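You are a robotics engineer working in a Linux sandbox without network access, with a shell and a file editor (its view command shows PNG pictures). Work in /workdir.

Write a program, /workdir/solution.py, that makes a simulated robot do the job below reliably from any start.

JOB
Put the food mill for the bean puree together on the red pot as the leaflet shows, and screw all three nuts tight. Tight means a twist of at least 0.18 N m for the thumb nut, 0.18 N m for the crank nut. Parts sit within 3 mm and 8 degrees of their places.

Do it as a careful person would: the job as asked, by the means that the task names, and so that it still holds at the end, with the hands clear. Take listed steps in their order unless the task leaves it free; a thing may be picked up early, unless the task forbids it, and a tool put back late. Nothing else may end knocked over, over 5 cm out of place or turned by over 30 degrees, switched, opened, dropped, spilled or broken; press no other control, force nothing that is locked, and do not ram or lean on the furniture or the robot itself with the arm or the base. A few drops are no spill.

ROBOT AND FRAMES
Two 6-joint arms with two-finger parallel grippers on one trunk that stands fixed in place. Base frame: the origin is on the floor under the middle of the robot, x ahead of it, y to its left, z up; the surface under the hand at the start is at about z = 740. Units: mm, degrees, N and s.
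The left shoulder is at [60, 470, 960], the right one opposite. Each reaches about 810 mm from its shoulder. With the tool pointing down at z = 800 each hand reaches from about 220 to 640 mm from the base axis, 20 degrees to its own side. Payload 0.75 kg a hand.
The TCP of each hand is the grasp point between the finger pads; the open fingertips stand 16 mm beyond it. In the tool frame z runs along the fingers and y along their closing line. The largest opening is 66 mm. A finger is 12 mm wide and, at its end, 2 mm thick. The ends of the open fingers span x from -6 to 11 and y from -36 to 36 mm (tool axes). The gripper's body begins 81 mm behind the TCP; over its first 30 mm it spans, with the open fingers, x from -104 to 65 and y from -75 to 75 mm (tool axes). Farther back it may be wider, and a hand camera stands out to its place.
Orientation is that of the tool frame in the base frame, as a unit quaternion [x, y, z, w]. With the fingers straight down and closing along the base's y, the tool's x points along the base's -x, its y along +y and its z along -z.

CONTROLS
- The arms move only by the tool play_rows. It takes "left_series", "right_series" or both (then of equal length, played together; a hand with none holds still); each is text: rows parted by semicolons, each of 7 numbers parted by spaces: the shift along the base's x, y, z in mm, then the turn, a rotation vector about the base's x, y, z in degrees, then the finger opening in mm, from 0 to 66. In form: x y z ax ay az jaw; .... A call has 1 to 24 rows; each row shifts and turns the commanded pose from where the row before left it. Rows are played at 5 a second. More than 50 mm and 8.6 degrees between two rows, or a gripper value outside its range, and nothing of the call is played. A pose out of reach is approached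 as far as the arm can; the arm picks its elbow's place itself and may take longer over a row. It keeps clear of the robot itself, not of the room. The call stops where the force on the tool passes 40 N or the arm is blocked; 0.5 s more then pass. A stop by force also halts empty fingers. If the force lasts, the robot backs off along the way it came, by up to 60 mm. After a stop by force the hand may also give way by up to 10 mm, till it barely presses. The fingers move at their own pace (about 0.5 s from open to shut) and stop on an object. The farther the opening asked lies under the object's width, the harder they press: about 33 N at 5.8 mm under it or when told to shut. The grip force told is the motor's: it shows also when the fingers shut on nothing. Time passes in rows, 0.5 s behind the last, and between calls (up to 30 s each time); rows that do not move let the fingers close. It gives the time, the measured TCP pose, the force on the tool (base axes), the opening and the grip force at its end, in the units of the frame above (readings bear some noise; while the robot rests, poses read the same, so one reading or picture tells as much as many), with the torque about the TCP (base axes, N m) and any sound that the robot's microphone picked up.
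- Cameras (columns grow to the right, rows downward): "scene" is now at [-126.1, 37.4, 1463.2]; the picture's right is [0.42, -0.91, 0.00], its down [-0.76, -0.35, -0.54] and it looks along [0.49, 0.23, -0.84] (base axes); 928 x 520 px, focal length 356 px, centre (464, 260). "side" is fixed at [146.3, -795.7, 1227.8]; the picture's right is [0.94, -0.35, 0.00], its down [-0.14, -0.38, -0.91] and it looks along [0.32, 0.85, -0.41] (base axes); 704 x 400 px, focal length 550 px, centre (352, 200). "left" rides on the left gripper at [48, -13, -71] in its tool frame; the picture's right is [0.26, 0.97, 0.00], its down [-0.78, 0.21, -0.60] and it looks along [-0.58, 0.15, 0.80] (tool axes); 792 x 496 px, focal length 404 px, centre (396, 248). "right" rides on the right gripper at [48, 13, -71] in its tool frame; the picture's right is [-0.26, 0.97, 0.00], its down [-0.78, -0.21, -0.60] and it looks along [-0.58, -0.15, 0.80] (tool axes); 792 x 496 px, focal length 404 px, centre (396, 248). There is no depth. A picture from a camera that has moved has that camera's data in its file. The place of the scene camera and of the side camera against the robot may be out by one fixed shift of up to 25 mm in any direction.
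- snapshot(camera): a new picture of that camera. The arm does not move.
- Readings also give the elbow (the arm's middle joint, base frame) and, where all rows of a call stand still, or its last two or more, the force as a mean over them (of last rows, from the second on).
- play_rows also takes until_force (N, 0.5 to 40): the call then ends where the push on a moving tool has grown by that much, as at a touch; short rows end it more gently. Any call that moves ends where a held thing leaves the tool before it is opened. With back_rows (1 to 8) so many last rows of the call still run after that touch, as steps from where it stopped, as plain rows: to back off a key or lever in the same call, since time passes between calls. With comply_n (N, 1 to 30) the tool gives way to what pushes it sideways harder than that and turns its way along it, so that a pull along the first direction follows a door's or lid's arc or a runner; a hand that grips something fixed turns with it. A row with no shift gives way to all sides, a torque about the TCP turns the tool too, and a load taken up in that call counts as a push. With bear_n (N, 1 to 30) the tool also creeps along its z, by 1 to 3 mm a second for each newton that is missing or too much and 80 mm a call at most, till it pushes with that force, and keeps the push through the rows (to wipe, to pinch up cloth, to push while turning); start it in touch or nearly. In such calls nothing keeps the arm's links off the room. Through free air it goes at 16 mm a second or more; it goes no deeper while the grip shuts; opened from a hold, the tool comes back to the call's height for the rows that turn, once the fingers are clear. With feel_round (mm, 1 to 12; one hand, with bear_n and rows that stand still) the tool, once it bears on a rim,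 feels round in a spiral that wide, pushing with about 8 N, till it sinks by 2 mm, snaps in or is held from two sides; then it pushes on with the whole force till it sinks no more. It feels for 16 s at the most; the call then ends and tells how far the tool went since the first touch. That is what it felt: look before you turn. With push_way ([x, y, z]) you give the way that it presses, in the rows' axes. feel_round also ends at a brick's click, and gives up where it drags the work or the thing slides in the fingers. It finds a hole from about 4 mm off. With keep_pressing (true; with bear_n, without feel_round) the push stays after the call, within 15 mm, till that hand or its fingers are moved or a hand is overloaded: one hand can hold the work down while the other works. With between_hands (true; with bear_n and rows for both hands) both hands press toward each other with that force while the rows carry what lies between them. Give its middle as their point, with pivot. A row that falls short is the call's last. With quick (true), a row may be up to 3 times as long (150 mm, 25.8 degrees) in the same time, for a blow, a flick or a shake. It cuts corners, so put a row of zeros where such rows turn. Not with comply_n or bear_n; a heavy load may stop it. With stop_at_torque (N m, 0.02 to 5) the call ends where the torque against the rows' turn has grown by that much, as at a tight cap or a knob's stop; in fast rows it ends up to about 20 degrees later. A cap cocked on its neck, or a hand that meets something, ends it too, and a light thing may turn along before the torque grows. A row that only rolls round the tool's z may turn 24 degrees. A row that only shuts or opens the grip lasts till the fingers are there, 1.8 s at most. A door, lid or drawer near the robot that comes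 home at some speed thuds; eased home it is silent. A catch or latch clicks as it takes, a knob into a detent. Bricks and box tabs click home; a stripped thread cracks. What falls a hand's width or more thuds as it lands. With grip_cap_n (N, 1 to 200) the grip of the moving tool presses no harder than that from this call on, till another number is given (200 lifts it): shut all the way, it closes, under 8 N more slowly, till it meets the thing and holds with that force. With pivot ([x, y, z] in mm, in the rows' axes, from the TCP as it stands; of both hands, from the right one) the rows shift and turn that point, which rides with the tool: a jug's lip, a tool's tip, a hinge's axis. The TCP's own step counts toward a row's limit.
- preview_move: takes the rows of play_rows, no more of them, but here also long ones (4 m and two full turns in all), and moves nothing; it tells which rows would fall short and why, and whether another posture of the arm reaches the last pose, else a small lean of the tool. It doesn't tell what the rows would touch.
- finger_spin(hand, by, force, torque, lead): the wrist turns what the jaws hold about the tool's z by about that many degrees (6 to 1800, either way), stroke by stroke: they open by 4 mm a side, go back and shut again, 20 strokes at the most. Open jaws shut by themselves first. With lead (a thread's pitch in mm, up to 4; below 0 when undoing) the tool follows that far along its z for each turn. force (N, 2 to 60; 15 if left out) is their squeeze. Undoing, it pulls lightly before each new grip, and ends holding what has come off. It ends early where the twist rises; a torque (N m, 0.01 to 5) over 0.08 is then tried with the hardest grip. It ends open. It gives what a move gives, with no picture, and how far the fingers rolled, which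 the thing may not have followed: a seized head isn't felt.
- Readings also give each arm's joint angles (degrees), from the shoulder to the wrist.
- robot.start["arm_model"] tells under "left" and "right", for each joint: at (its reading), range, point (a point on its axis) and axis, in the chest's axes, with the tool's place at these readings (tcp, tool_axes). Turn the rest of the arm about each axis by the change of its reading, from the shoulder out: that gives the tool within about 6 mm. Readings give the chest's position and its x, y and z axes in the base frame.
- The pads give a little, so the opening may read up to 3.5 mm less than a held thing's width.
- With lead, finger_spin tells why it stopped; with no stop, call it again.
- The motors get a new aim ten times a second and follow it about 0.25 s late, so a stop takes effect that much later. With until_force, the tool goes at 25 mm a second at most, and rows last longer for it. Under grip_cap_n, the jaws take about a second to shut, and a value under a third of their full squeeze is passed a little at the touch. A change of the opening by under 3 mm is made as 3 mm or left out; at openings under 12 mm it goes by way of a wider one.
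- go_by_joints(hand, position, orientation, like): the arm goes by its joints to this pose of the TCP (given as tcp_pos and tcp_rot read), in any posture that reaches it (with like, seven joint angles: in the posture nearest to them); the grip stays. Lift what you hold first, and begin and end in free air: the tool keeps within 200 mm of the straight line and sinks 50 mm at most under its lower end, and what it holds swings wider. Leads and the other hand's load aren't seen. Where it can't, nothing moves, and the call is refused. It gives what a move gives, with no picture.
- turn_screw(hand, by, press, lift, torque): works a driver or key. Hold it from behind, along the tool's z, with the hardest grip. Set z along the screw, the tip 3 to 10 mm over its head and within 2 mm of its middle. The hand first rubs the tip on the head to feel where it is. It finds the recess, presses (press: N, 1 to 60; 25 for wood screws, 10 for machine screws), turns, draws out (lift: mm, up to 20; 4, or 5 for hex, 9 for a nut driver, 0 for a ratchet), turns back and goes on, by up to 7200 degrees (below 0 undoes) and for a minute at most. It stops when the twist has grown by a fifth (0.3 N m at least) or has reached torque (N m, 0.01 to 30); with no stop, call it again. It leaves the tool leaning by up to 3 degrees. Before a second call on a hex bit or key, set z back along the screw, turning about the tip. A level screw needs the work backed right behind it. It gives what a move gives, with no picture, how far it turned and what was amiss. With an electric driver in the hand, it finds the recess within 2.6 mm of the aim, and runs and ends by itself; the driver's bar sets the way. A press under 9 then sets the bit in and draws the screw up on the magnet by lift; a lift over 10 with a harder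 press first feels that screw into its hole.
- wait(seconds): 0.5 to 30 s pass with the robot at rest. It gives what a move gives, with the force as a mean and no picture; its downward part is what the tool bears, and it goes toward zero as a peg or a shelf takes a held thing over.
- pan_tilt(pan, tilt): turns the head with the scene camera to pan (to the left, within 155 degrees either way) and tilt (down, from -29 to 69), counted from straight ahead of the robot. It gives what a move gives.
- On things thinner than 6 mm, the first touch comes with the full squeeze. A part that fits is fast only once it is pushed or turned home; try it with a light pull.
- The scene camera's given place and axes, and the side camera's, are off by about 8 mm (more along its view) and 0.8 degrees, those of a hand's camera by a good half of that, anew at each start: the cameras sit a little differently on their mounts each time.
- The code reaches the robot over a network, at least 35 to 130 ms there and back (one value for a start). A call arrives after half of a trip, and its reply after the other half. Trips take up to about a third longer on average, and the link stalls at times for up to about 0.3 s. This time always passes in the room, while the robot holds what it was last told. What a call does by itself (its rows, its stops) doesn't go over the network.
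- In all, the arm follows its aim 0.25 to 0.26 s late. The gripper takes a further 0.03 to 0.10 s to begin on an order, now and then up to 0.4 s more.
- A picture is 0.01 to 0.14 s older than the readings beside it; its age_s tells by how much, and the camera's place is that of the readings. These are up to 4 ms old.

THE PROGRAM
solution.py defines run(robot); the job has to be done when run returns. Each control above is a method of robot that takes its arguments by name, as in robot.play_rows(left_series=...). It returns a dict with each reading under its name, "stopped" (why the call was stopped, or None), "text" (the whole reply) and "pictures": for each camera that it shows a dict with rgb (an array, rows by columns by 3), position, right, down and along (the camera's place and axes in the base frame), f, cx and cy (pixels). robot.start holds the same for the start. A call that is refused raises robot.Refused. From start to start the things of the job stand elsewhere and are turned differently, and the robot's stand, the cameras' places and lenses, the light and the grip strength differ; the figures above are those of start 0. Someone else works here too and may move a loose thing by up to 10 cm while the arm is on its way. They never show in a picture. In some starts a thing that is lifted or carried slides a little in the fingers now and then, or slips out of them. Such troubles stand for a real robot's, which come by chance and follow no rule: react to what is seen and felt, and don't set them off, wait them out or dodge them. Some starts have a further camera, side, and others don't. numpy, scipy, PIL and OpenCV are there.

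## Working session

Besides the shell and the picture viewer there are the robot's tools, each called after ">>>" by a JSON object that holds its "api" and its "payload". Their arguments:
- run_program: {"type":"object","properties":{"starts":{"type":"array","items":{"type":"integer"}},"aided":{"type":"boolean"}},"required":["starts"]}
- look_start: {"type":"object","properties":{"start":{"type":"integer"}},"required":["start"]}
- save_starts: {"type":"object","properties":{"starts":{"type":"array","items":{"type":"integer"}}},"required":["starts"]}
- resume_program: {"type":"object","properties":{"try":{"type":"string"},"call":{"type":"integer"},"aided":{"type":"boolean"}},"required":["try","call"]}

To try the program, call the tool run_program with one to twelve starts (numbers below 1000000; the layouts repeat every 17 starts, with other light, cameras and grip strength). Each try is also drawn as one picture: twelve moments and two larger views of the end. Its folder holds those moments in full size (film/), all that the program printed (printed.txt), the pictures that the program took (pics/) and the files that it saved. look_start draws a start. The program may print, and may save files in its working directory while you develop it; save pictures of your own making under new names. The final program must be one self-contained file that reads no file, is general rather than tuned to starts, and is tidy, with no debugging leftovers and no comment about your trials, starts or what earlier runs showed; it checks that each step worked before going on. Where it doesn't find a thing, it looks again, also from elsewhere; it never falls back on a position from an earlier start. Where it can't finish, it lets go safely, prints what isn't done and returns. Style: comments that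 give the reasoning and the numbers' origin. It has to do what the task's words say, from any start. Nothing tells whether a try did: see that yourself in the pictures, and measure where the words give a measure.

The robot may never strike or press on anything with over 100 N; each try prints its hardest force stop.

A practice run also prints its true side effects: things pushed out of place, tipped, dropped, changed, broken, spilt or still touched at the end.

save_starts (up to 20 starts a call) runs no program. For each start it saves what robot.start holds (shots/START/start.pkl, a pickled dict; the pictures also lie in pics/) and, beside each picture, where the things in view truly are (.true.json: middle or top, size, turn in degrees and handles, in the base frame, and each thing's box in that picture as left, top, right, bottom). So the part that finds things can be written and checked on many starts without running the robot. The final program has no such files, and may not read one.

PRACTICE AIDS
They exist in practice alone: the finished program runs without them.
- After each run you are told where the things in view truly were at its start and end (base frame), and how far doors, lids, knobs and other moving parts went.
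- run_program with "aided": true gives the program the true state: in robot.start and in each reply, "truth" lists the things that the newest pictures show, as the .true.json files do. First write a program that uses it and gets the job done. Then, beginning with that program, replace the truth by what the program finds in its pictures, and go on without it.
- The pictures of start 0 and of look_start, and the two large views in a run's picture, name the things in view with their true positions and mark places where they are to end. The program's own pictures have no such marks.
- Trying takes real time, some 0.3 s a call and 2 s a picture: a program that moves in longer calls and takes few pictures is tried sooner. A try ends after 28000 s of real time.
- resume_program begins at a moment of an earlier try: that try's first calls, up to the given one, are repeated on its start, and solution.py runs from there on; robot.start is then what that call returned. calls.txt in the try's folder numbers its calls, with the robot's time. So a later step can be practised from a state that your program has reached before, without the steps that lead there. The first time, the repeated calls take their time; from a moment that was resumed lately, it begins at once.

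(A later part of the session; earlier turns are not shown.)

>>> {"api": "run_program", "payload": {"starts": [9,13,3,10], "aided": true}}

```text
start 9: the program crashed; ended at 134 s after 62 calls; force stops 0; side effects: none; picture: runs/020_start9/film.png
truly, at the start (base frame, mm): enamel pot middle [457.0, 260.0, 782.0], turned -81.0 degrees; mill bowl middle [479.0, 578.0, 790.0], turned -96.0 degrees; sieve disc middle [463.0, -131.0, 749.0], turned -153.0 degrees; mill paddle middle [263.0, -229.0, 792.0], turned -138.0 degrees; spacer bush middle [597.0, -37.0, 761.0], turned 63.0 degrees; bridge bar middle [271.0, 548.0, 745.0], turned 100.0 degrees; crank middle [395.0, 58.0, 763.0], turned 146.0 degrees; thumb nut middle [278.0, 72.0, 749.0], turned -92.0 degrees; thumb nut middle [289.0, 8.0, 749.0], turned 93.0 degrees; crank nut middle [279.0, -60.0, 751.0], turned -77.0 degrees; leaflet middle [732.0, 331.0, 873.0], turned -87.0 degrees
truly, at the end (base frame, mm): enamel pot middle [457.0, 260.0, 782.0], turned -81.0 degrees; mill bowl middle [483.0, 575.0, 790.0], turned -94.0 degrees; sieve disc middle [463.0, -131.0, 749.0], turned -153.0 degrees; mill paddle middle [263.0, -229.0, 792.0], turned -138.0 degrees; spacer bush middle [597.0, -37.0, 761.0], turned 63.0 degrees; bridge bar middle [271.0, 548.0, 745.0], turned 100.0 degrees; crank middle [395.0, 58.0, 763.0], turned 146.0 degrees; thumb nut middle [278.0, 72.0, 749.0], turned -92.0 degrees; thumb nut middle [289.0, 8.0, 749.0], turned 93.0 degrees; crank nut middle [279.0, -60.0, 751.0], turned -77.0 degrees; pan rack middle [330.0, -704.0, 796.0], turned -90.0 degrees; rice pan middle [312.0, -514.0, 761.0], turned -90.0 degrees; leaflet middle [732.0, 331.0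, 873.0], turned -87.0 degrees; bean pan middle [510.0, -498.0, 761.0], turned -90.0 degrees; small inner pot middle [560.0, -704.0, 810.0], turned -90.0 degrees
Traceback (most recent call last):
  File "solution.py", line 2178, in run
    try: (globals().get('main') or _run)(robot)
         ~~~~~~~~~~~~~~~~~~~~~~~~~~~~~~~^^^^^^^
  File "solution.py", line 2190, in main
    job.put_on(part); checkpoint(job,part.name.split()[-1])
    ~~~~~~~~~~^^^^^^
  File "solution.py", line 1867, in put_on
    self.fetch(part)
    ~~~~~~~~~~^^^^^^
  File "solution.py", line 1760, in fetch
    raise Trouble('the %s could not be taken up' % part.name)
<run_path>.Trouble: the mill bowl could not be taken up

start 13: the program crashed; ended at 112 s after 43 calls; force stops 0; side effects: none; picture: runs/020_start13/film.png
truly, at the start (base frame, mm): enamel pot middle [538.0, 220.0, 782.0], turned -88.0 degrees; mill bowl middle [569.0, 507.0, 790.0], turned 92.0 degrees; sieve disc middle [578.0, -158.0, 749.0], turned -115.0 degrees; mill paddle middle [571.0, 17.0, 792.0], turned 47.0 degrees; spacer bush middle [327.0, -48.0, 761.0], turned 63.0 degrees; bridge bar middle [340.0, 543.0, 745.0], turned -99.0 degrees; crank middle [336.0, 101.0, 763.0], turned 168.0 degrees; thumb nut middle [353.0, 168.0, 749.0], turned 105.0 degrees; thumb nut middle [343.0, -212.0, 749.0], turned -142.0 degrees; crank nut middle [442.0, -157.0, 751.0], turned 138.0 degrees
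truly, at the end (base frame, mm): enamel pot middle [510.0, 197.0, 782.0], turned -115.0 degrees; mill bowl middle [511.0, 512.0, 790.0], turned 93.0 degrees; sieve disc middle [578.0, -158.0, 749.0], turned -115.0 degrees; mill paddle middle [571.0, 17.0, 792.0], turned 47.0 degrees; spacer bush middle [327.0, -48.0, 761.0], turned 63.0 degrees; bridge bar middle [340.0, 543.0, 745.0], turned -99.0 degrees; crank middle [336.0, 101.0, 763.0], turned 168.0 degrees; thumb nut middle [353.0, 168.0, 749.0], turned 105.0 degrees; thumb nut middle [343.0, -212.0, 749.0], turned -142.0 degrees; crank nut middle [442.0, -157.0, 751.0], turned 138.0 degrees; pan rack middle [430.0, -704.0, 796.0], turned -90.0 degrees; rice pan middle [412.0, -514.0, 761.0], turned -90.0 degrees; bean pan middle [610.0, -498.0, 761.0], turned -90.0 degrees
Traceback (most recent call last):
  File "solution.py", line 2178, in run
    try: (globals().get('main') or _run)(robot)
         ~~~~~~~~~~~~~~~~~~~~~~~~~~~~~~~^^^^^^^
  File "solution.py", line 2190, in main
    job.put_on(part); checkpoint(job,part.name.split()[-1])
    ~~~~~~~~~~^^^^^^
  File "solution.py", line 1867, in put_on
    self.fetch(part)
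    ~~~~~~~~~~^^^^^^
  File "solution.py", line 1755, in fetch
    self.take(things[0], self.plan)
    ~~~~~~~~~^^^^^^^^^^^^^^^^^^^^^^
  File "solution.py", line 1740, in take
    if plan and plan[0] is arm and self.pick(arm, thing, plan[1]) and plan[2] is not None:
                                   ~~~~~~~~~^^^^^^^^^^^^^^^^^^^^^
  File "solution.py", line 1614, in pick
    self.rise(arm, rest=2)
    ~~~~~~~~~^^^^^^^^^^^^^
  File "solution.py", line 1538, in rise
    arm.follow([self.world.joints_for(arm.hand, self.within_reach(
    ~~~~~~~~~~^^^^^^^^^^^^^^^^^^^^^^^^^^^^^^^^^^^^^^^^^^^^^^^^^^^^
  File "solution.py", line 867, in follow
    self.play(steps + [np.zeros(6)] * rest)
    ~~~~~~~~~^^^^^^^^^^^^^^^^^^^^^^^^^^^^^^
  File "solution.py", line 846, in play
    raise Trouble('the %s arm was stopped: %s' % (self.hand, reply['stopped']))
<run_path>.Trouble: the left arm was stopped: stopped in row 9 (left hand): the held thing left the tool; the commanded pose is now the measured one

start 3: the program ran to its end; ended at 1339 s after 671 calls; force stops 0; side effects: none; picture: runs/020_start3/film.png
truly, at the start (base frame, mm): enamel pot middle [519.0, 189.0, 782.0], turned -84.0 degrees; mill bowl middle [535.0, 492.0, 790.0], turned 85.0 degrees; sieve disc middle [594.0, -218.0, 749.0], turned 172.0 degrees; mill paddle middle [561.0, -39.0, 792.0], turned -124.0 degrees; spacer bush middle [351.0, -222.0, 761.0], turned 14.0 degrees; bridge bar middle [333.0, 455.0, 745.0], turned 89.0 degrees; crank middle [312.0, 162.0, 763.0], turned -108.0 degrees; thumb nut middle [368.0, -73.0, 749.0], turned 4.0 degrees; thumb nut middle [425.0, -224.0, 749.0], turned -80.0 degrees; crank nut middle [449.0, -60.0, 751.0], turned 164.0 degrees
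truly, at the end (base frame, mm): enamel pot middle [486.0, 200.0, 782.0], turned -105.0 degrees; mill bowl middle [485.0, 200.0, 817.0], turned 71.0 degrees; sieve disc middle [486.0, 199.0, 779.0], turned -116.0 degrees; mill paddle middle [486.0, 199.0, 825.0], turned -144.0 degrees; spacer bush middle [486.0, 198.0, 824.0], turned 35.0 degrees; bridge bar middle [485.0, 199.0, 850.0], turned 71.0 degrees; crank middle [462.0, 175.0, 879.0], turned -136.0 degrees; thumb nut middle [522.0, 306.0, 864.0], turned -53.0 degrees; thumb nut middle [447.0, 93.0, 864.0], turned 112.0 degrees; crank nut middle [486.0, 198.0, 876.0], turned -55.0 degrees; rice pan middle [362.0, -564.0, 761.0], turned -90.0 degrees; pan rack middle [380.0, -754.0, 796.0], turned -90.0 degrees; bean pan middle [560.0, -548.0, 761.0], turned -90.0 degrees; leaflet middle [773.0, 109.0, 873.0], turned -88.0 degrees; small inner pot middle [610.0, -754.0, 810.0], turned -90.0 degrees

start 10: the program crashed; ended at 96 s after 35 calls; force stops 0; side effects: mill bowl is still touched; picture: runs/020_start10/film.png
truly, at the start (base frame, mm): enamel pot middle [474.0, 146.0, 782.0], turned -88.0 degrees; mill bowl middle [527.0, 467.0, 790.0], turned 77.0 degrees; sieve disc middle [505.0, -246.0, 749.0], turned 89.0 degrees; mill paddle middle [589.0, -96.0, 792.0], turned 115.0 degrees; spacer bush middle [283.0, 29.0, 761.0], turned 75.0 degrees; bridge bar middle [327.0, 400.0, 745.0], turned 81.0 degrees; crank middle [353.0, -163.0, 763.0], turned -138.0 degrees; thumb nut middle [432.0, -79.0, 749.0], turned -121.0 degrees; thumb nut middle [402.0, -334.0, 749.0], turned -9.0 degrees; crank nut middle [404.0, -25.0, 751.0], turned -151.0 degrees
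truly, at the end (base frame, mm): enamel pot middle [416.0, 195.0, 782.0], turned -88.0 degrees; mill bowl middle [519.0, 467.0, 898.0], turned 76.0 degrees; sieve disc middle [505.0, -246.0, 749.0], turned 89.0 degrees; mill paddle middle [589.0, -96.0, 792.0], turned 115.0 degrees; spacer bush middle [283.0, 29.0, 761.0], turned 75.0 degrees; bridge bar middle [327.0, 400.0, 745.0], turned 81.0 degrees; crank middle [353.0, -163.0, 763.0], turned -138.0 degrees; thumb nut middle [432.0, -79.0, 749.0], turned -121.0 degrees; thumb nut middle [402.0, -334.0, 749.0], turned -9.0 degrees; crank nut middle [404.0, -25.0, 751.0], turned -151.0 degrees; rice pan middle [362.0, -614.0, 761.0], turned -90.0 degrees; pan rack middle [380.0, -804.0, 796.0], turned -90.0 degrees; bean pan middle [560.0, -598.0, 761.0], turned -90.0 degrees; small inner pot middle [610.0, -804.0, 810.0], turned -90.0 degrees
Traceback (most recent call last):
  File "solution.py", line 2178, in run
    try: (globals().get('main') or _run)(robot)
         ~~~~~~~~~~~~~~~~~~~~~~~~~~~~~~~^^^^^^^
  File "solution.py", line 2190, in main
    job.put_on(part); checkpoint(job,part.name.split()[-1])
    ~~~~~~~~~~^^^^^^
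  File "solution.py", line 1867, in put_on
    self.fetch(part)
    ~~~~~~~~~~^^^^^^
  File "solution.py", line 1755, in fetch
    self.take(things[0], self.plan)
    ~~~~~~~~~^^^^^^^^^^^^^^^^^^^^^^
  File "solution.py", line 1740, in take
    if plan and plan[0] is arm and self.pick(arm, thing, plan[1]) and plan[2] is not None:
                                   ~~~~~~~~~^^^^^^^^^^^^^^^^^^^^^
  File "solution.py", line 1615, in pick
    self.check_grip(arm, self.look(arm))
    ~~~~~~~~~~~~~~~^^^^^^^^^^^^^^^^^^^^^
  File "solution.py", line 1628, in check_grip
    raise Trouble('the %s is not seen in the fingers' % former.part.name)
<run_path>.Trouble: the mill bowl is not seen in the fingers
```

```bash
cd /workdir; ls; wc -l src/*.py dev/*.py; ls runs | tail -20
```

```text
build.py
dev
old
pics
runs
shots
solution.py
src
start0
   102 src/a_geometry.py
   103 src/b_shapes.py
   159 src/c_parts.py
   187 src/d_vision.py
   233 src/e_world.py
   168 src/f_arm.py
   162 src/g_find.py
   195 src/h_plan.py
   338 src/i_hands.py
   227 src/j_mill.py
   121 src/k_nuts.py
   117 src/l_pot.py
    52 dev/base0.py
    72 dev/dims.py
    31 dev/fit0.py
    47 dev/fitdims.py
    14 dev/fs.py
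    67 dev/hooks.py
    13 dev/kin0.py
    17 dev/layouts.py
    22 dev/lib.py
     9 dev/lm.py
   137 dev/mock.py
    14 dev/mont.py
    22 dev/servo.py
    65 dev/sievecal.py
    27 dev/sim.py
     7 dev/surv.py
    72 dev/t1.py
    19 dev/t2.py
    24 dev/t_find.py
    25 dev/t_find2.py
    21 dev/t_loc.py
     7 dev/t_prev.py
    20 dev/t_servo.py
    17 dev/t_survey.py
  2933 total
018_start0
018_start1
018_start10
018_start11
018_start2
018_start3
018_start4
018_start5
018_start6
018_start7
018_start8
018_start9
019_start10
019_start13
019_start3
019_start9
020_start10
020_start13
020_start3
020_start9
```

```bash
cd /workdir; cat src/a_geometry.py src/b_shapes.py src/c_parts.py
```

```text
import copy
import functools

import cv2
import numpy as np

RAD = np.pi / 180
UP = np.array([0., 0., 1.])


# ----------------------------------------------------------------------------------------
# Geometry. Poses are 4x4 matrices in mm; a small change of pose is a 6-vector (mm, degrees).
# ----------------------------------------------------------------------------------------

def norm(v):
    return float(np.linalg.norm(v))


def wrap(angle, period=360.):
    return (angle + period / 2) % period - period / 2


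def bearing(v):
    return float(np.degrees(np.arctan2(v[1], v[0])))


def heading(angle):
    return np.array([np.cos(angle * RAD), np.sin(angle * RAD), 0.])


def circle(radius, z, count=8):
    return np.array([radius * heading(360 * i / count) + z * UP for i in range(count)])


def ramp(value, zero_at, one_at):
    return np.clip((value - zero_at) / (one_at - zero_at), 0, 1)


def pose(place=(0, 0, 0), turn=(0, 0, 0)):
    """The pose at `place`, turned by the rotation vector `turn`."""
    T = np.eye(4)
    T[:3, :3] = cv2.Rodrigues(np.asarray(turn, float) * RAD)[0]
    T[:3, 3] = place
    return T


def upright(place, yaw=0.):
    return pose(place, (0, 0, yaw))


def inv(T):
    out = np.eye(4)
    out[:3, :3] = T[:3, :3].T
    out[:3, 3] = -T[:3, :3].T @ T[:3, 3]
    return out


def rotvec(R):
    """Rotation vector of a rotation matrix, exact also for tiny angles."""
    axis = np.array([R[2, 1] - R[1, 2], R[0, 2] - R[2, 0], R[1, 0] - R[0, 1]]) / 2
    sine, cosine = norm(axis), (np.trace(R) - 1) / 2
    if cosine < -0.9:
        return cv2.Rodrigues(np.ascontiguousarray(R))[0].ravel() / RAD
    return axis / max(sine, 1e-12) * np.arctan2(sine, cosine) / RAD


def nudged(T, change):
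    """T after a change given in its own axes."""
    return T @ pose(change[:3], change[3:])


def change_between(A, B):
    """The change, in A's axes, that leads from A to B."""
    D = inv(A) @ B
    return np.r_[D[:3, 3], rotvec(D[:3, :3])]


def blend(A, B, share):
    return nudged(A, share * change_between(A, B))


def shifted(T, shift):
    """T moved along the base's axes."""
    return pose(shift) @ T


def carried(T, points):
    return np.asarray(points, float) @ T[:3, :3].T + T[:3, 3]


def yaw_of(T):
    return bearing(T[:3, 0])


def lean_of(T):
    return float(np.degrees(np.arccos(np.clip(T[2, 2], -1, 1))))


def from_quaternion(place, q):
    q = np.asarray(q, float)
    sine = max(norm(q[:3]), 1e-12)
    return pose(place, q[:3] / sine * 2 * np.arctan2(sine, q[3]) / RAD)


# ----------------------------------------------------------------------------------------
# Models of the parts: their visible edges, and the surfaces that hide edges.
# ----------------------------------------------------------------------------------------

class Shape:
    """A part in its own frame: z up from its underside, on its axis or main hole."""

    def __init__(self, spacing):
        self.spacing = spacing                  # mm between the sampled edge points
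        self.points, self.tangents, self.radii = np.zeros((0, 3)), np.zeros((0, 3)), np.zeros(0)
        self.walls, self.cones, self.blocks = [], [], []

    def curve(self, points, rounded=0.):
        """A sharp edge along the points, or the axis of a tube or fillet of radius `rounded`."""
        points = np.asarray(points, float)
        for side in ((1, -1) if rounded else (0,)):
            self.points = np.vstack([self.points, (points[1:] + points[:-1]) / 2])
            self.tangents = np.vstack([self.tangents, np.diff(points, axis=0)])
            self.radii = np.r_[self.radii, np.full(len(points) - 1, side * rounded)]
        return self

    def steps(self, length, least=2):
        return max(least, int(round(length / self.spacing))) + 1

    def line(self, a, b, rounded=0.):
        return self.curve(np.linspace(a, b, self.steps(round(norm(np.subtract(a, b))))), rounded)

    def ring(self, radius, z, x=0., rounded=0.):
        angle = np.linspace(0, 2 * np.pi, self.steps(6.3 * round(radius), 14))
        radius = radius / np.cos(angle[1] / 2)  # the chords' middles then lie on the circle
        return self.curve(np.c_[x + radius * np.cos(angle), radius * np.sin(angle), z + 0 * angle],
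                          rounded)

    def frame(self, x0, x1, half, z, rounded=0.):
        corners = [(x0, -half, z), (x1, -half, z), (x1, half, z), (x0, half, z)]
        for i in range(4):
            self.line(corners[i - 1], corners[i], rounded)
        return self

    def turned(self, profile, rings=(), walls=(), x=0.):
        """A surface of revolution through the (radius, z) points of `profile`. Of these,
        `rings` make a circular edge, and the stretches that start at `walls` an outline."""
        for i, (a, b) in enumerate(zip(profile, profile[1:])):
            self.cones.append((x, *a, *b))
            if i in walls:
                self.walls.append(self.cones[-1])
        for i in rings:
            self.ring(*profile[i], x)
        return self

    def block(self, x0, x1, half, z0, z1):
        self.blocks.append(np.array([[x0, -half, z0], [x1, half, z1]], float))
        return self

    def edges(self, eye):
        """Points and directions of all edges and of the outlines as seen from `eye`."""
        aside = np.cross(self.tangents, eye - self.points)
        aside *= (self.radii / (np.linalg.norm(aside, axis=1) + 1e-9))[:, None]
        points, tangents = [self.points + aside], [self.tangents]
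        for x, r0, z0, r1, z1 in self.walls:
            slope = (r1 - r0) / (z1 - z0)
            offset = eye[:2] - (x, 0)
            cosine = (r0 + slope * (eye[2] - z0)) / max(norm(offset), 1e-6)
            if abs(cosine) >= 1:
                continue
            share = np.linspace(0.1, 0.9, self.steps(round(abs(z1 - z0)), 4))[:, None]
            for side in (1, -1):
                out = heading(bearing(offset) + side * np.arccos(cosine) / RAD)
                a, b = r0 * out + (x, 0, z0), r1 * out + (x, 0, z1)
                points.append(a + share * (b - a))
                tangents.append(0 * share + (b - a))
        tangents = np.vstack(tangents)
        return np.vstack(points), tangents / np.linalg.norm(tangents, axis=1)[:, None]

    def hides(self, points, eye):
        """Which of the points (in this frame) lie behind one of the surfaces."""
        ray = eye - points
        length = np.linalg.norm(ray, axis=1)
        start = 0.8 / length                    # a surface doesn't hide its own edge
        hidden = np.zeros(len(points), bool)
        with np.errstate(divide='ignore', invalid='ignore'):
            for x, r0, z0, r1, z1 in self.cones:
                p = points[:, :2] - (x, 0)
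                if abs(z1 - z0) < 1e-6:
                    t = (z0 - points[:, 2]) / ray[:, 2]
                    r = np.linalg.norm(p + t[:, None] * ray[:, :2], axis=1)
                    hidden |= (t > start) & (t < 1) & (r > min(r0, r1)) & (r < max(r0, r1))
                    continue
                slope = (r1 - r0) / (z1 - z0)
                r, dr = r0 + slope * (points[:, 2] - z0), slope * ray[:, 2]
                a = (ray[:, :2] ** 2).sum(1) - dr ** 2
                b = (p * ray[:, :2]).sum(1) - r * dr
                root = np.sqrt(b * b - a * ((p ** 2).sum(1) - r ** 2))
                for t in ((root - b) / a, (-root - b) / a):
                    z = points[:, 2] + t * ray[:, 2]
                    hidden |= (t > start) & (t < 1) & (z > min(z0, z1)) & (z < max(z0, z1))
            for box in self.blocks:
                t = (box[:, None] - points) / ray
                enter, leave = t.min(0).max(1), t.max(0).min(1)
                hidden |= (leave > np.maximum(enter, 0) + start) & (enter < 1)
        return hidden


# ----------------------------------------------------------------------------------------
# The parts. All sizes were measured by fitting these models to pictures from many sides.
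# ----------------------------------------------------------------------------------------

class Part:
    """`bodies` are upright rings (x, y, inner radius, outer radius, top) that enclose it.
    `period` is the turn after which it looks the same, 0 if it is round."""

    def __init__(self, name, shape, bodies, period=0, grips=()):
        self.name, self.shape, self.period, self.grips = name, shape, period, grips
        self.bodies = np.array(bodies, float)
        self.height = self.bodies[:, 4].max()


class Grip:
    """The fingertips reach down to `place` on the part and find it `width` thick. They close
    along the part's y axis if `square`, and otherwise at any angle."""

    def __init__(self, place, width, square=False, on_axis=False, for_fitting=True):
        self.place, self.width, self.square = np.array(place, float), width, square
        self.pad, self.for_fitting = PAD * (not on_axis, 1, 1), for_fitting
        self.opening = width + (16 if square and width > 20 else 24)

    def agrees(self, width):
        """Whether the shut fingers read this grip's width; the pads give by up to 3.5 mm."""
        return max(self.width - 4.5, 0.8) < width < self.width + 3.5


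def pot_shape():
    shape = Shape(7.).turned([(0, 0), (84, 0), (95, 11), (94.8, 84), (92.3, 85), (90, 85),
                              (89, 5), (0, 5)], rings=(4,), walls=(2,)).ring(94, 84.2, rounded=.8)
    shape.spacing = 4.
    for y in (1, -1):
        shape.line((-16, y * 118, 70.3), (16, y * 118, 70.3), rounded=5)
        for x in (1, -1):
            shape.line((x * 27.3, y * 97, 69), (x * 24.3, y * 112, 70.3), rounded=5)
    return shape


def bowl_shape():
    shape = Shape(7.).turned([(51.8, 2.8), (61.2, 2.8), (85.4, 60.9), (93.7, 60.9), (93.7, 77.5),
                              (96, 77.5), (96, 58.3), (87.3, 58.3), (64, 0)],
                             rings=(0, 1, 2, 4, 5, 6), walls=(5, 7))
    shape.spacing = 4.
    for x in (1, -1):
        shape.block(*sorted((x * 98, x * 147)), 11.2, 64.7, 76.2)
        for z in (75.5, 65.4):
            shape.line((x * 146.1, -10, z), (x * 146.1, 10, z), rounded=1.7)
            for y in (10.5, -10.5):
                shape.line((x * 100, y, z), (x * 145, y, z), rounded=1.7)
        shape.turned([(3.1, 77.2), (3.1, 99.3), (2.4, 100), (0, 100)], rings=(2,), walls=(0,),
                     x=x * STUD)
    return shape


def sieve_shape():
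    return Shape(4.).turned([(59.5, 0), (59.5, 3.2), (5.9, 3.2), (5.9, 18), (4.7, 19), (0, 19)],
                            rings=(1, 4), walls=(2,))


def paddle_shape():
    """A blade that winds up by 22 mm, a hub, a round shaft, a square and a thread."""
    shape, share = Shape(4.), np.linspace(0, 1, 70)
    blade = np.array([heading(1 + 333 * s) for s in share])
    rise = np.outer(1 + 21.9 * share, UP)
    shape.curve(56.2 * blade + rise)
    for end in (0, -1):
        shape.line(18 * blade[end] + rise[end], 54 * blade[end] + rise[end])
    shape.spacing = 3.
    shape.turned([(0, 0), (58, 0)]).turned([(14.5, 2), (14.5, 20), (14.5, 27.9), (13.3, 29.1), (6.3, 29.1), (6.3, 81.9),
                  (4.5, 81.9), (4.5, 90), (3.1, 90), (3.1, 103.4), (2.3, 104.1), (0, 104.1)],
                 rings=(5, 10), walls=(1, 4, 8)).ring(13.3, 27.9, rounded=1.2)
    for x, y in ((4.5, 4.5), (4.5, -4.5), (-4.5, 4.5), (-4.5, -4.5)):
        shape.line((x, y, 83), (x, y, 89))
    return shape.frame(-4.5, 4.5, 4.5, 90)


def bush_shape():
    return Shape(2.5).turned([(12.15, 0), (12.15, 41), (6.95, 41), (6.95, 0)], rings=(0, 1, 2),
                             walls=(0,))


def bar_shape():
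    shape = Shape(5.).frame(-127.1, 127.1, 13.2, 10).block(-127, 127, 13.2, 0, 10)
    return shape.ring(7, 10).ring(3.65, 10, STUD).ring(3.65, 10, -STUD)


def crank_shape():
    shape = Shape(3.).frame(-14.1, 80.1, 12.1, 8.6).block(-14.1, 80.1, 12.1, 0, 8.6)
    shape.turned([(7.3, 8.6), (11.7, 16), (13.1, 38), (8, 46), (0, 46)], rings=(3,),
                 walls=(0, 1), x=KNOB).ring(6.2, 38, KNOB, rounded=6.9)
    shape.spacing = 2.
    return shape.frame(-4.85, 4.85, 4.85, 8.6)


def nut_shape(radius, height):
    return Shape(2.).turned([(0, 0), (radius - .7, 0), (radius, 1), (radius, height - 1.7),
                             (radius - 1.7, height), (0, height)], rings=(1,), walls=(2,)).ring(
        radius - 2.4, height - 1.7, rounded=1.7)


def leaflet_shape():
    """A board that leans back."""
    shape, corners = Shape(14.), [(-211, -92, 0), (211, -92, 0), (211, 65, 257), (-211, 65, 257)]
    for i in range(4):
        shape.line(corners[i - 1], corners[i])
    return shape


def finger_shape(opening):
    """The sharp edges of both fingers near their tips, in the tool's frame."""
    shape = Shape(2.)
    for side in (1, -1):
        front, back, inner, outer, shoulder = (
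            np.array([x, side * (y + opening / 2), z]) for x, y, z in (
                (7.8, 0, 16.2), (-1.8, 0, 16.2), (-17.2, 4.3, -26.6), (7.8, 2.5, 16.2),
                (13.5, 14.3, -11.3)))
        shape.curve(np.linspace(front, back, 8)[1:-1])
        shape.curve(np.linspace(back, inner, 20)[1:]).curve(np.linspace(outer, shoulder, 16)[1:])
    return shape


STUD, KNOB, FINGERTIP = 113.1, 66.8, 16.2
PAD = np.array([1.5, 0, 9])                     # the middle of what the pads hold, tool frame

POT = Part('pot', pot_shape(), [(0, 0, 88, 95, 85), (0, 0, 0, 89, 5)] + [
    (x, y, 0, 18, 76) for x in (-16, 16) for y in (-107, 107)], 180)
POT_RIM = Grip((0, 92.3, 60), 6, square=True)
BOWL = Part('mill bowl', bowl_shape(), [(0, 0, 93, 96, 78), (0, 0, 84, 96, 61), (0, 0, 72, 96, 45)]
            + [(s * x, 0, 0, 15, 78) for x in (108, 122, 136) for s in (1, -1)]
            + [(s * STUD, 0, 0, 5, 100) for s in (1, -1)], 180,
            [Grip((0, y, 64), 2.4, square=True) for y in (94.8, -94.8)])
SIEVE = Part('sieve disc', sieve_shape(), [(0, 0, 0, 60, 3), (0, 0, 0, 6, 19)], 0,
             [Grip((0, 0, 5.5), 12)])
PADDLE = Part('paddle', paddle_shape(), [(0, 0, 0, 57, 24), (0, 0, 0, 15, 29), (0, 0, 0, 7, 104)],
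              360, [Grip((0, 0, 50), 12.5)])
BUSH = Part('spacer bush', bush_shape(), [(0, 0, 0, 12, 41)], 0, [Grip((0, 0, 19), 24)])
BAR = Part('bridge bar', bar_shape(), [(x, 0, 0, 16, 10) for x in np.linspace(-116, 116, 13)], 180,
           [Grip((0, 0, 2), 26, square=True)])
CRANK = Part('crank', crank_shape(), [(x, 0, 0, 15, 9) for x in (-3, 15, 33, 51, 69)]
             + [(KNOB, 0, 0, 13.5, 46)], 360,
             [Grip((28, 0, 2), 24, square=True), Grip((KNOB, 0, 20), 26, for_fitting=False)])
# The wrist will spin the nuts, so they are gripped right on its axis.
THUMB_NUT = Part('thumb nut', nut_shape(13.3, 18.7), [(0, 0, 0, 13.5, 19)], 0,
                 [Grip((0, 0, 3.5), 26, on_axis=True)])
CRANK_NUT = Part('crank nut', nut_shape(14.3, 21.9), [(0, 0, 0, 14.5, 22)], 0,
                 [Grip((0, 0, 4.5), 28, on_axis=True)])
LEAFLET = Part('leaflet', leaflet_shape(), [(x, 30 * step - 92, 0, 30, 49 * step)
                                            for x in np.linspace(-185, 185, 10)
                                            for step in range(1, 6)], 360)

# Heights of the undersides above the table once the mill is together: the bowl's step lies on
# the pot's rim, and each further part on the one before.
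BOWL_SEAT = 85 - 58.3
SEAT = {BOWL: BOWL_SEAT, SIEVE: BOWL_SEAT + 2.8, PADDLE: BOWL_SEAT + 6, BUSH: BOWL_SEAT + 35.1,
        BAR: BOWL_SEAT + 77.3, THUMB_NUT: BOWL_SEAT + 87.3, CRANK: BOWL_SEAT + 87.9,
        CRANK_NUT: BOWL_SEAT + 96.5}
```

```bash
cd /workdir; cat src/d_vision.py src/e_world.py
```

```text
# ----------------------------------------------------------------------------------------
# Pictures, and fitting a model's edges to them.
# ----------------------------------------------------------------------------------------

class View:
    """One picture with what was read when it was taken."""

    def __init__(self, camera, picture, joints=None):
        self.camera, self.joints = camera, joints
        self.rgb = np.asarray(picture['rgb'])
        self.f = float(picture['f'])
        self.centre = np.array([picture['cx'], picture['cy']], float) - 0.5
        self.given = np.eye(4)
        u, _, vt = np.linalg.svd(np.array([picture['right'], picture['down'], picture['along']]).T)
        self.given[:3, :3], self.given[:3, 3] = u @ vt, picture['position']
        self.blocked = np.zeros(self.rgb.shape[:2], np.uint8)
        self.find_slopes()

    def find_slopes(self):
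        # On a log scale an edge is about as strong in shadow as in sunlight.
        soft = cv2.GaussianBlur(self.rgb.astype(np.float32), (0, 0), 0.9)
        level = np.log(soft + 0.35 * soft.mean() + 10)
        self.slopes = [cv2.Scharr(level, -1, 1, 0) / 32, cv2.Scharr(level, -1, 0, 1) / 32]

    def reduced(self, scale):
        """A copy with `scale` times as many pixels each way."""
        view = copy.copy(self)
        view.rgb, view.blocked = (cv2.resize(layer, None, fx=scale, fy=scale,
                                             interpolation=cv2.INTER_AREA)
                                  for layer in (self.rgb, self.blocked))
        view.f, view.centre = self.f * scale, (self.centre + 0.5) * scale - 0.5
        view.find_slopes()
        return view

    def project(self, points):
        return points[..., :2] / np.maximum(points[..., 2:], 1.) * self.f + self.centre

    def block(self, points, margin):
        """Mark the convex hull of these points (camera frame) as covered."""
        hull = cv2.convexHull(np.clip(self.project(points), -2e4, 2e4).astype(np.int32))
        cv2.fillConvexPoly(self.blocked, hull, 1)
        cv2.polylines(self.blocked, [hull], True, 1, 2 * margin + 1)

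    def is_open(self, pixels):
        """Which of the pixels lie in the picture and aren't covered."""
        height, width = self.blocked.shape
        u, v = np.rint(pixels[..., 0]).astype(int), np.rint(pixels[..., 1]).astype(int)
        inside = (u >= 2) & (v >= 2) & (u < width - 2) & (v < height - 2)
        return inside & (self.blocked[v * inside, u * inside] == 0)

    def edge_strength(self, pixels, normals):
        """The colour slope across the lines with these normals; 0 for edges that run otherwise."""
        grid = pixels.astype(np.float32)
        dx, dy = (cv2.remap(s, grid, None, cv2.INTER_LINEAR) for s in self.slopes)
        nx, ny = normals[:, 0, None, None], normals[:, 1, None, None]
        across, along = ((dx * nx + dy * ny) ** 2).sum(2), ((dy * nx - dx * ny) ** 2).sum(2)
        return np.sqrt(across) * (across / (across + along + 1e-9)) ** 3


class Outline:
    """The edge points of a shape at pose T (camera frame) that the picture can show."""

    def __init__(self, view, shape, T, others=()):
        eye = inv(T)[:3, 3]
        points, tangents = shape.edges(eye)
        seen = carried(T, points)
        keep = (seen[:, 2] > 25) & ~shape.hides(points, eye)
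        self.possible = int(keep.sum())
        for other, T_other in others:
            back = inv(T_other)
            keep &= ~other.hides(carried(back, seen), back[:3, 3])
        pixels = view.project(seen)
        run = view.project(seen + 0.01 * tangents @ T[:3, :3].T) - pixels
        length = np.linalg.norm(run, axis=1)
        # An edge that points at the camera shrinks to a dot and tells nothing.
        keep &= view.is_open(pixels) & (length > 0.002 * view.f / np.maximum(seen[:, 2], 1))
        self.keep = keep
        self.points, self.pixels, seen = points[keep], pixels[keep], seen[keep]
        self.normals = run[keep, ::-1] * (1, -1) / length[keep, None]
        # How far each point moves along its normal for a change of T.
        push = np.c_[self.normals, -(self.normals * seen[:, :2]).sum(1) / seen[:, 2]]
        push = (push * view.f / seen[:, 2:]) @ T[:3, :3]
        self.gain = np.c_[push, np.cross(self.points, push) * RAD]

    def __len__(self):
        return len(self.points)

    def profiles(self, view, reach, step):
        """Edge strength along each normal, from -reach to reach pixels."""
        offsets = np.arange(-reach, reach + step / 2, step)
        pixels = self.pixels[:, None] + offsets[:, None] * self.normals[:, None]
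        return offsets, view.edge_strength(pixels, self.normals) * view.is_open(pixels)


FAINT_EDGE = 0.03       # log-colour slope per pixel: above the wood's grain and the sensor's


def nearest_edges(view, outline, reach):
    """For each outline point: the offset of the best edge close by, and a weight from 0 to 1."""
    offsets, strength = outline.profiles(view, reach + 0.5, 0.5)
    left, mid, right = strength[:, :-2], strength[:, 1:-1], strength[:, 2:]
    worth = (mid >= left) * (mid > right) * mid ** 2 / (mid ** 2 + FAINT_EDGE ** 2)
    best = np.argmax(worth * np.sqrt(mid) * np.exp(-2 * (offsets[1:-1] / reach) ** 2), axis=1)
    a, b, c, weight = (x[np.arange(len(best)), best] for x in (left, mid, right, worth))
    fraction = np.clip((a - c) / np.minimum(2 * (a - 2 * b + c), -1e-9), -0.5, 0.5)
    return offsets[1:-1][best] + 0.5 * fraction, weight


def best_change(view, outline, mean, spread):
    """The change of pose that lays the outline on most edges, by annealed sampling from the
    prior (mean, spread). It looks at all points at once, so single wrong edges don't catch it."""
    rng = np.random.default_rng(0)
    gain = outline.gain @ spread
    wobble = np.linalg.norm(gain, axis=1)
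    reach = int(np.clip(3 * wobble.max() + 3, 4, 40))
    _, strength = outline.profiles(view, reach, 0.5)
    peaks = strength >= cv2.dilate(strength, np.ones((1, 5), np.uint8))
    worth = (peaks * strength ** 2 / (strength ** 2 + FAINT_EDGE ** 2)).astype(np.float32)
    base, rows = outline.gain @ mean + reach, np.arange(len(outline))
    draws = rng.standard_normal((1200, 6))
    width = max(float(np.median(wobble)) / 2.5, 1.)
    while True:
        lobe = np.exp(-0.5 * (np.arange(-int(6 * width), int(6 * width) + 1) / (2 * width)) ** 2)
        padded = np.pad(worth, ((0, 0), (len(lobe) // 2,) * 2))
        reward = np.max([w * padded[:, i:i + worth.shape[1]] for i, w in enumerate(lobe)], axis=0)
        for _ in range(2):
            where = np.clip(np.rint(2 * (base + draws @ gain.T)), 0, 4 * reach).astype(int)
            # The prior only breaks ties: three sigma cost what 4 % of the outline bring.
            score = reward[rows, where].mean(1) - 0.004 * (draws ** 2).sum(1)
            elite = draws[np.argsort(-score)[:60]]
            step = (elite[rng.integers(60, size=1140)] - elite[rng.integers(60, size=1140)])
            draws = np.vstack([elite, elite[rng.integers(60, size=1140)]
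                               + step * rng.uniform(0.1, 0.8, (1140, 1))])
        if width <= 0.7:
            return mean + spread @ elite[0]
        width = max(width / 1.6, 0.7)


def best_yaw(view, part, T, others):
    """T, turned about the part's axis so that most of the outline lies on edges. This is for
    parts that are round but for a few small features."""
    def support(yaw):
        outline = Outline(view, part.shape, T @ upright((0, 0, 0), yaw), others)
        if len(outline) < 12:
            return 0.
        offset, weight = nearest_edges(view, outline, 3.)
        # A point that the picture can't show counts as much as one that is hardly borne out.
        return np.sum(weight * np.exp(-0.5 * (offset / 1.5) ** 2) - 0.25)

    return T @ upright((0, 0, 0), max(np.arange(0, part.period, part.period / 120), key=support))


class Fit:
    """A shape fitted to a picture. Near the pose T (camera frame), the edges ask for
    root @ change = wish, each row with unit variance. `support` is the share of the
    outline that lies on an edge, `shown` the share that the picture can show at all."""

    def __init__(self, view, shape, guess, covariance, others=()):
        self.camera, self.joints, self.given = view.camera, view.joints, view.given
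        self.T, self.support, self.shown = guess, 0., 0.
        spread = np.linalg.cholesky(covariance + 1e-8 * np.eye(6))
        firmness = np.linalg.inv(spread @ spread.T)
        outline = Outline(view, shape, guess, others)
        if len(outline) < 12:
            return
        self.T = nudged(guess, best_change(view, outline, np.zeros(6), spread))
        for reach in (4., 3., 2.5, 2.):
            outline = Outline(view, shape, self.T, others)
            if len(outline) < 12:
                return
            offset, weight = nearest_edges(view, outline, reach)
            back, change = change_between(self.T, guess), np.zeros(6)
            # Neighbouring points share the model's errors: they count as 40 at 0.6 px each.
            scale = min(1., 40 / len(outline)) / 0.6 ** 2
            for _ in range(5):
                miss = offset - outline.gain @ change
                trust = scale * weight / (1 + (miss / (0.35 * reach)) ** 2) ** 2
                normal = outline.gain.T @ (trust[:, None] * outline.gain)
                pull = outline.gain.T @ (trust * offset)
                change = np.linalg.solve(normal + firmness, pull + firmness @ back)
            self.T = nudged(self.T, change)
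        self.root = np.linalg.cholesky(normal + 1e-7 * np.eye(6)).T
        self.wish = np.linalg.solve(self.root.T, pull - normal @ change)
        self.support = float(np.mean(weight * np.exp(-0.5 * (miss / 1.2) ** 2)))
        self.shown = len(outline) / outline.possible


# ----------------------------------------------------------------------------------------
# Where things are and how the robot is really built: one least-squares problem over all fits.
# ----------------------------------------------------------------------------------------

class Chain:
    """The joints of one arm: waist, shoulder, elbow, forearm roll, wrist pitch, wrist roll.
    With all at zero the arm points straight up. Lengths come from the robot's arm_model."""

    def __init__(self, start, hand):
        model = start['arm_model'][hand]
        used = [i for i, (low, high) in enumerate(model['range']) if high > low]
        points = np.array(model['point'], float)[used]
        self.limits = np.array(model['range'], float)[used]
        self.shoulder = points[1] + np.rint(start['chest position'])
        self.sense = float(np.sign(model['axis'][0][2]))       # the left arm is a mirror image
        self.upper, self.fore = norm(points[2] - points[1]), norm(points[4] - points[2])
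        self.hand = norm(model['tcp'] - points[4])
        # The elbow stands to the front of the upper arm's line by this angle.
        self.crook = np.arccos((points[2] - points[1])[2] / self.upper) / RAD
        forward = heading(self.sense * model['at'][0]) @ (points[2] - points[1])
        self.crook = np.sign(forward) * self.crook - model['at'][1]

    def frames(self, q):
        """The pose of each joint's link, and last that of the tool."""
        s, T, out = self.sense, pose(self.shoulder), []
        elbow = self.upper * np.array([np.sin(self.crook * RAD), 0, np.cos(self.crook * RAD)])
        for place, turn in (((0, 0, 0), (0, 0, s * q[0])), ((0, 0, 0), (0, q[1], 0)),
                            (elbow, (0, q[2], 0)), ((0, 0, self.fore), (0, 0, s * q[3])),
                            ((0, 0, 0), (0, q[4], 0)), ((0, 0, self.hand), (0, 0, s * q[5]))):
            T = T @ pose(place, turn)
            out.append(T)
        return out

    def tool(self, q):
        return self.frames(q)[-1]

    def axes(self, q):
        """Direction of each joint's axis, and a point on it."""
        F = self.frames(q)
        return (np.array([f[:3, 1] if i in (1, 2, 4) else self.sense * f[:3, 2]
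                          for i, f in enumerate(F)]), np.array([f[:3, 3] for f in F]))

    def stretch(self, T):
        """Distance from the shoulder to the wrist when the tool is at T."""
        return norm(T[:3, 3] - self.hand * T[:3, 2] - self.shoulder)

    def joints(self, T):
        """The joint angles (elbow up, wrist bent down) for tool pose T, or for the nearest."""
        wrist = T[:3, 3] - self.hand * T[:3, 2] - self.shoulder
        a, b, waist = self.upper, self.fore, bearing(wrist)
        bend = np.arccos(np.clip((wrist @ wrist - a * a - b * b) / (2 * a * b), -1, 1))
        rise = np.arctan2(norm(wrist[:2]), wrist[2]) - np.arctan2(b * np.sin(bend),
                                                                  a + b * np.cos(bend))
        M = (inv(upright((0, 0, 0), waist) @ pose(turn=(0, (rise + bend) / RAD, 0))) @ T)
        return np.array([self.sense * waist, rise / RAD - self.crook, bend / RAD + self.crook,
                         self.sense * bearing(M[:2, 2]), np.arccos(np.clip(M[2, 2], -1, 1)) / RAD,
                         self.sense * bearing((-M[2, 0], M[2, 1]))])

    def levers(self, q):
        """How far elbow, wrist and TCP stand out beyond the joint before them, in metres."""
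        F = self.frames(q)
        return np.diff([F[0][:3, 0] @ F[i][:3, 3] for i in (1, 2, 4, 5)]) / 1000

    def weight(self, q):
        """Gravity's torque on shoulder, elbow and wrist pitch, each about 1 at full stretch."""
        upper, fore, hand = self.levers(q)
        return np.array([0, 1.8 * upper + 1.3 * fore + 0.4 * hand, 2.8 * fore + 0.8 * hand, 0,
                         5 * hand, 0])


class Thing:
    """A part for as long as it stays put: on the table, on other parts or in a hand."""

    def __init__(self, part, T, sigma, hand=None, rise=None):
        """T is in the base frame, and `sigma` tells how sure it is along the part's own axes;
        `rise` is the height above the table, if known. In a `hand`, both go by the tool's
        axes, and the part pivots between the pads."""
        self.part, self.T, self.hand, self.rise = part, T, hand, rise
        self.prior, spread = T, np.diag(np.array(sigma, float))
        if hand:
            R, lever = T[:3, :3].T, T[:3, 3] - PAD
            spread = np.block([[R, R @ np.cross(np.eye(3), lever).T * RAD], [0 * R, R]]) @ spread
        self.firmness, self.fits = np.linalg.inv(spread @ spread.T), []
        # Its covariance if the robot's unknowns were known, and how it follows them.
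        self.covariance = self.follows = None
        self.covered = False                    # by other parts, so that pictures can't tell of it

    @property
    def place(self):
        return self.T[:3, 3].copy()


class World:
    """The unknowns are the table's height, each camera's place on its mount, each arm's joint
    zeros, sag and stand, and the pose of every Thing."""

    MOUNT, ZERO, SAG, STAND = slice(0, 6), slice(6, 12), slice(12, 18), slice(18, 24)
    # Priors, from the errors that the robot's description gives for cameras and readings.
    ARM_SIGMA = ([4, 4, 4, .5, .5, .5] + [1, 1, 1, 2, 2, 2.5] + [1e-3, .2, .2, 1e-3, .2, 1e-3]
                 + [2, 2, 1, .15, .15, 1e-3])
    HEAD_SIGMA = [15, 15, 15, .8, .8, .8] + [1e-3] * 18
    JITTER = np.array([.15, .15, .15, .04, .04, .04])          # of one picture's camera pose

    def __init__(self, start):
        self.chains = {hand: Chain(start, hand) for hand in ('left', 'right')}
        self.mounts = {}
        for hand in self.chains:
            tool = from_quaternion(start[hand + '_tcp_pos'], start[hand + '_tcp_rot'])
            self.mounts[hand] = inv(tool) @ View(hand, start['pictures'][hand]).given
        self.first = {'left': 1, 'right': 25, 'scene': 49}
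        sigma = np.array([4.] + 2 * self.ARM_SIGMA + self.HEAD_SIGMA)
        self.values, self.covariance = np.zeros(len(sigma)), np.diag(sigma ** 2)
        # The normal equations of the priors and of the Things that are no more.
        self.firmness, self.pull = np.diag(sigma ** -2), np.zeros(len(sigma))
        self.things = []

    @property
    def table(self):
        return 740. + self.values[0]

    def errors(self, camera):
        return self.values[self.first[camera]:self.first[camera] + 24]

    def true_joints(self, hand, q):
        errors = self.errors(hand)
        return q + errors[self.ZERO] + errors[self.SAG] * self.chains[hand].weight(q)

    def stand(self, hand):
        base = pose(self.chains[hand].shoulder)
        return nudged(base, self.errors(hand)[self.STAND]) @ inv(base)

    def tool(self, hand, q):
        """Where the tool truly is when the joints read q."""
        return self.stand(hand) @ self.chains[hand].tool(self.true_joints(hand, q))

    def joints_for(self, hand, T):
        """What the joints read when the tool truly is at T."""
        true = self.chains[hand].joints(inv(self.stand(hand)) @ T)
        return 2 * true - self.true_joints(hand, true)

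    def mount(self, hand):
        return nudged(self.mounts[hand], self.errors(hand)[self.MOUNT])

    def eye(self, view):
        """Where the camera truly was."""
        if view.joints is None:
            return nudged(view.given, self.errors('scene')[self.MOUNT])
        return self.tool(view.camera, view.joints) @ self.mount(view.camera)

    def seen_from(self, view, thing):
        """The thing's pose in the camera's frame."""
        return inv(self.mount(view.camera) if thing.hand else self.eye(view)) @ thing.T

    def add(self, thing):
        if thing.rise is not None:
            thing.T = shifted(thing.T, UP * (self.table + thing.rise - thing.T[2, 3]))
        self.things.append(thing)
        self.condense(thing)
        return thing

    def keep_only(self, things):
        """Of the other Things, keep just what their fits tell about the robot."""
        for thing in [thing for thing in self.things if thing not in things]:
            H, g, _ = self.condense(thing)
            self.firmness, self.pull = self.firmness + H, self.pull + g + H @ self.values
            self.things.remove(thing)

    def sensitivity(self, view, thing):
        """The thing's pose in the camera's frame, and how it changes with the robot's unknowns
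        and with the camera's own jitter."""
        T = self.seen_from(view, thing)

        def about(axes, points):                # the camera turns: the thing goes the other way
            return np.c_[np.cross(axes, points) * RAD, -axes].T

        def frame_moves(F):
            slide = np.r_[-F[:3, :3], np.zeros((3, 3))]
            return np.c_[slide, about(F[:3, :3].T, F[:3, 3])]

        whole = np.zeros((6, len(self.values)))
        J = whole[:, self.first[view.camera]:]
        J[:, self.MOUNT] = frame_moves(inv(T))
        if view.joints is not None and not thing.hand:
            chain = self.chains[view.camera]
            axes, points = chain.axes(self.true_joints(view.camera, view.joints))
            local = inv(thing.T) @ self.stand(view.camera)
            J[:, self.ZERO] = about(axes @ local[:3, :3].T, carried(local, points))
            J[:, self.SAG] = J[:, self.ZERO] * chain.weight(view.joints)
            J[:, self.STAND] = frame_moves(local @ pose(chain.shoulder))
        return T, whole, J[:, self.MOUNT] * self.JITTER * (0.5 if thing.hand else 1)

    def expect(self, view, thing):
        """The pose in which the picture should show the thing, and its covariance."""
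        T, J, jitter = self.sensitivity(view, thing)
        J = J + thing.follows
        return T, J @ self.covariance @ J.T + thing.covariance + jitter @ jitter.T

    def condense(self, thing, fresh=None):
        """The normal equations that the thing gives for the robot's unknowns once its own are
        eliminated, and its own step. A fit that disagrees with the others counts less."""
        n = len(self.values)
        H, g, firm = np.zeros((n + 6, n + 6)), np.zeros(n + 6), thing.firmness.copy()
        if thing.rise is not None:
            pair, tie, firm[2, 2] = [0, n + 2], np.array([1, -1]) * firm[2, 2], 0
            H[np.ix_(pair, pair)] += np.array([tie, -tie])
            g[pair] += tie * (thing.T[2, 3] - self.table - thing.rise)
        H[n:, n:] += firm
        g[n:] += firm @ change_between(thing.T, thing.prior)
        for fit in thing.fits:
            T, J, jitter = self.sensitivity(fit, thing)
            noise = fit.root @ jitter
            white = np.linalg.inv(np.linalg.cholesky(np.eye(6) + noise @ noise.T))
            miss = white @ (fit.wish - fit.root @ change_between(fit.T, T))
            J = white @ fit.root @ np.c_[J, np.eye(6)]
            weight = 1. if fit is fresh else 1 / (1 + miss @ miss / 25)
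            H, g = H + weight * J.T @ J, g + weight * J.T @ miss
        thing.covariance = np.linalg.inv(H[n:, n:])
        thing.follows = -thing.covariance @ H[n:, :n]
        step = thing.covariance @ g[n:]
        return H[:n, :n] + H[:n, n:] @ thing.follows, g[:n] - H[:n, n:] @ step, step

    def learn(self, thing, fit):
        """Take in one more fit, by two Gauss-Newton steps."""
        thing.fits.append(fit)
        for fresh in (fit, None):
            Hs, gs, steps = zip(*(self.condense(other, fresh) for other in self.things))
            self.covariance = np.linalg.inv(self.firmness + sum(Hs))
            change = self.covariance @ (self.pull - self.firmness @ self.values + sum(gs))
            self.values += change
            for other, step in zip(self.things, steps):
                other.T = nudged(other.T, step + other.follows @ change)
```

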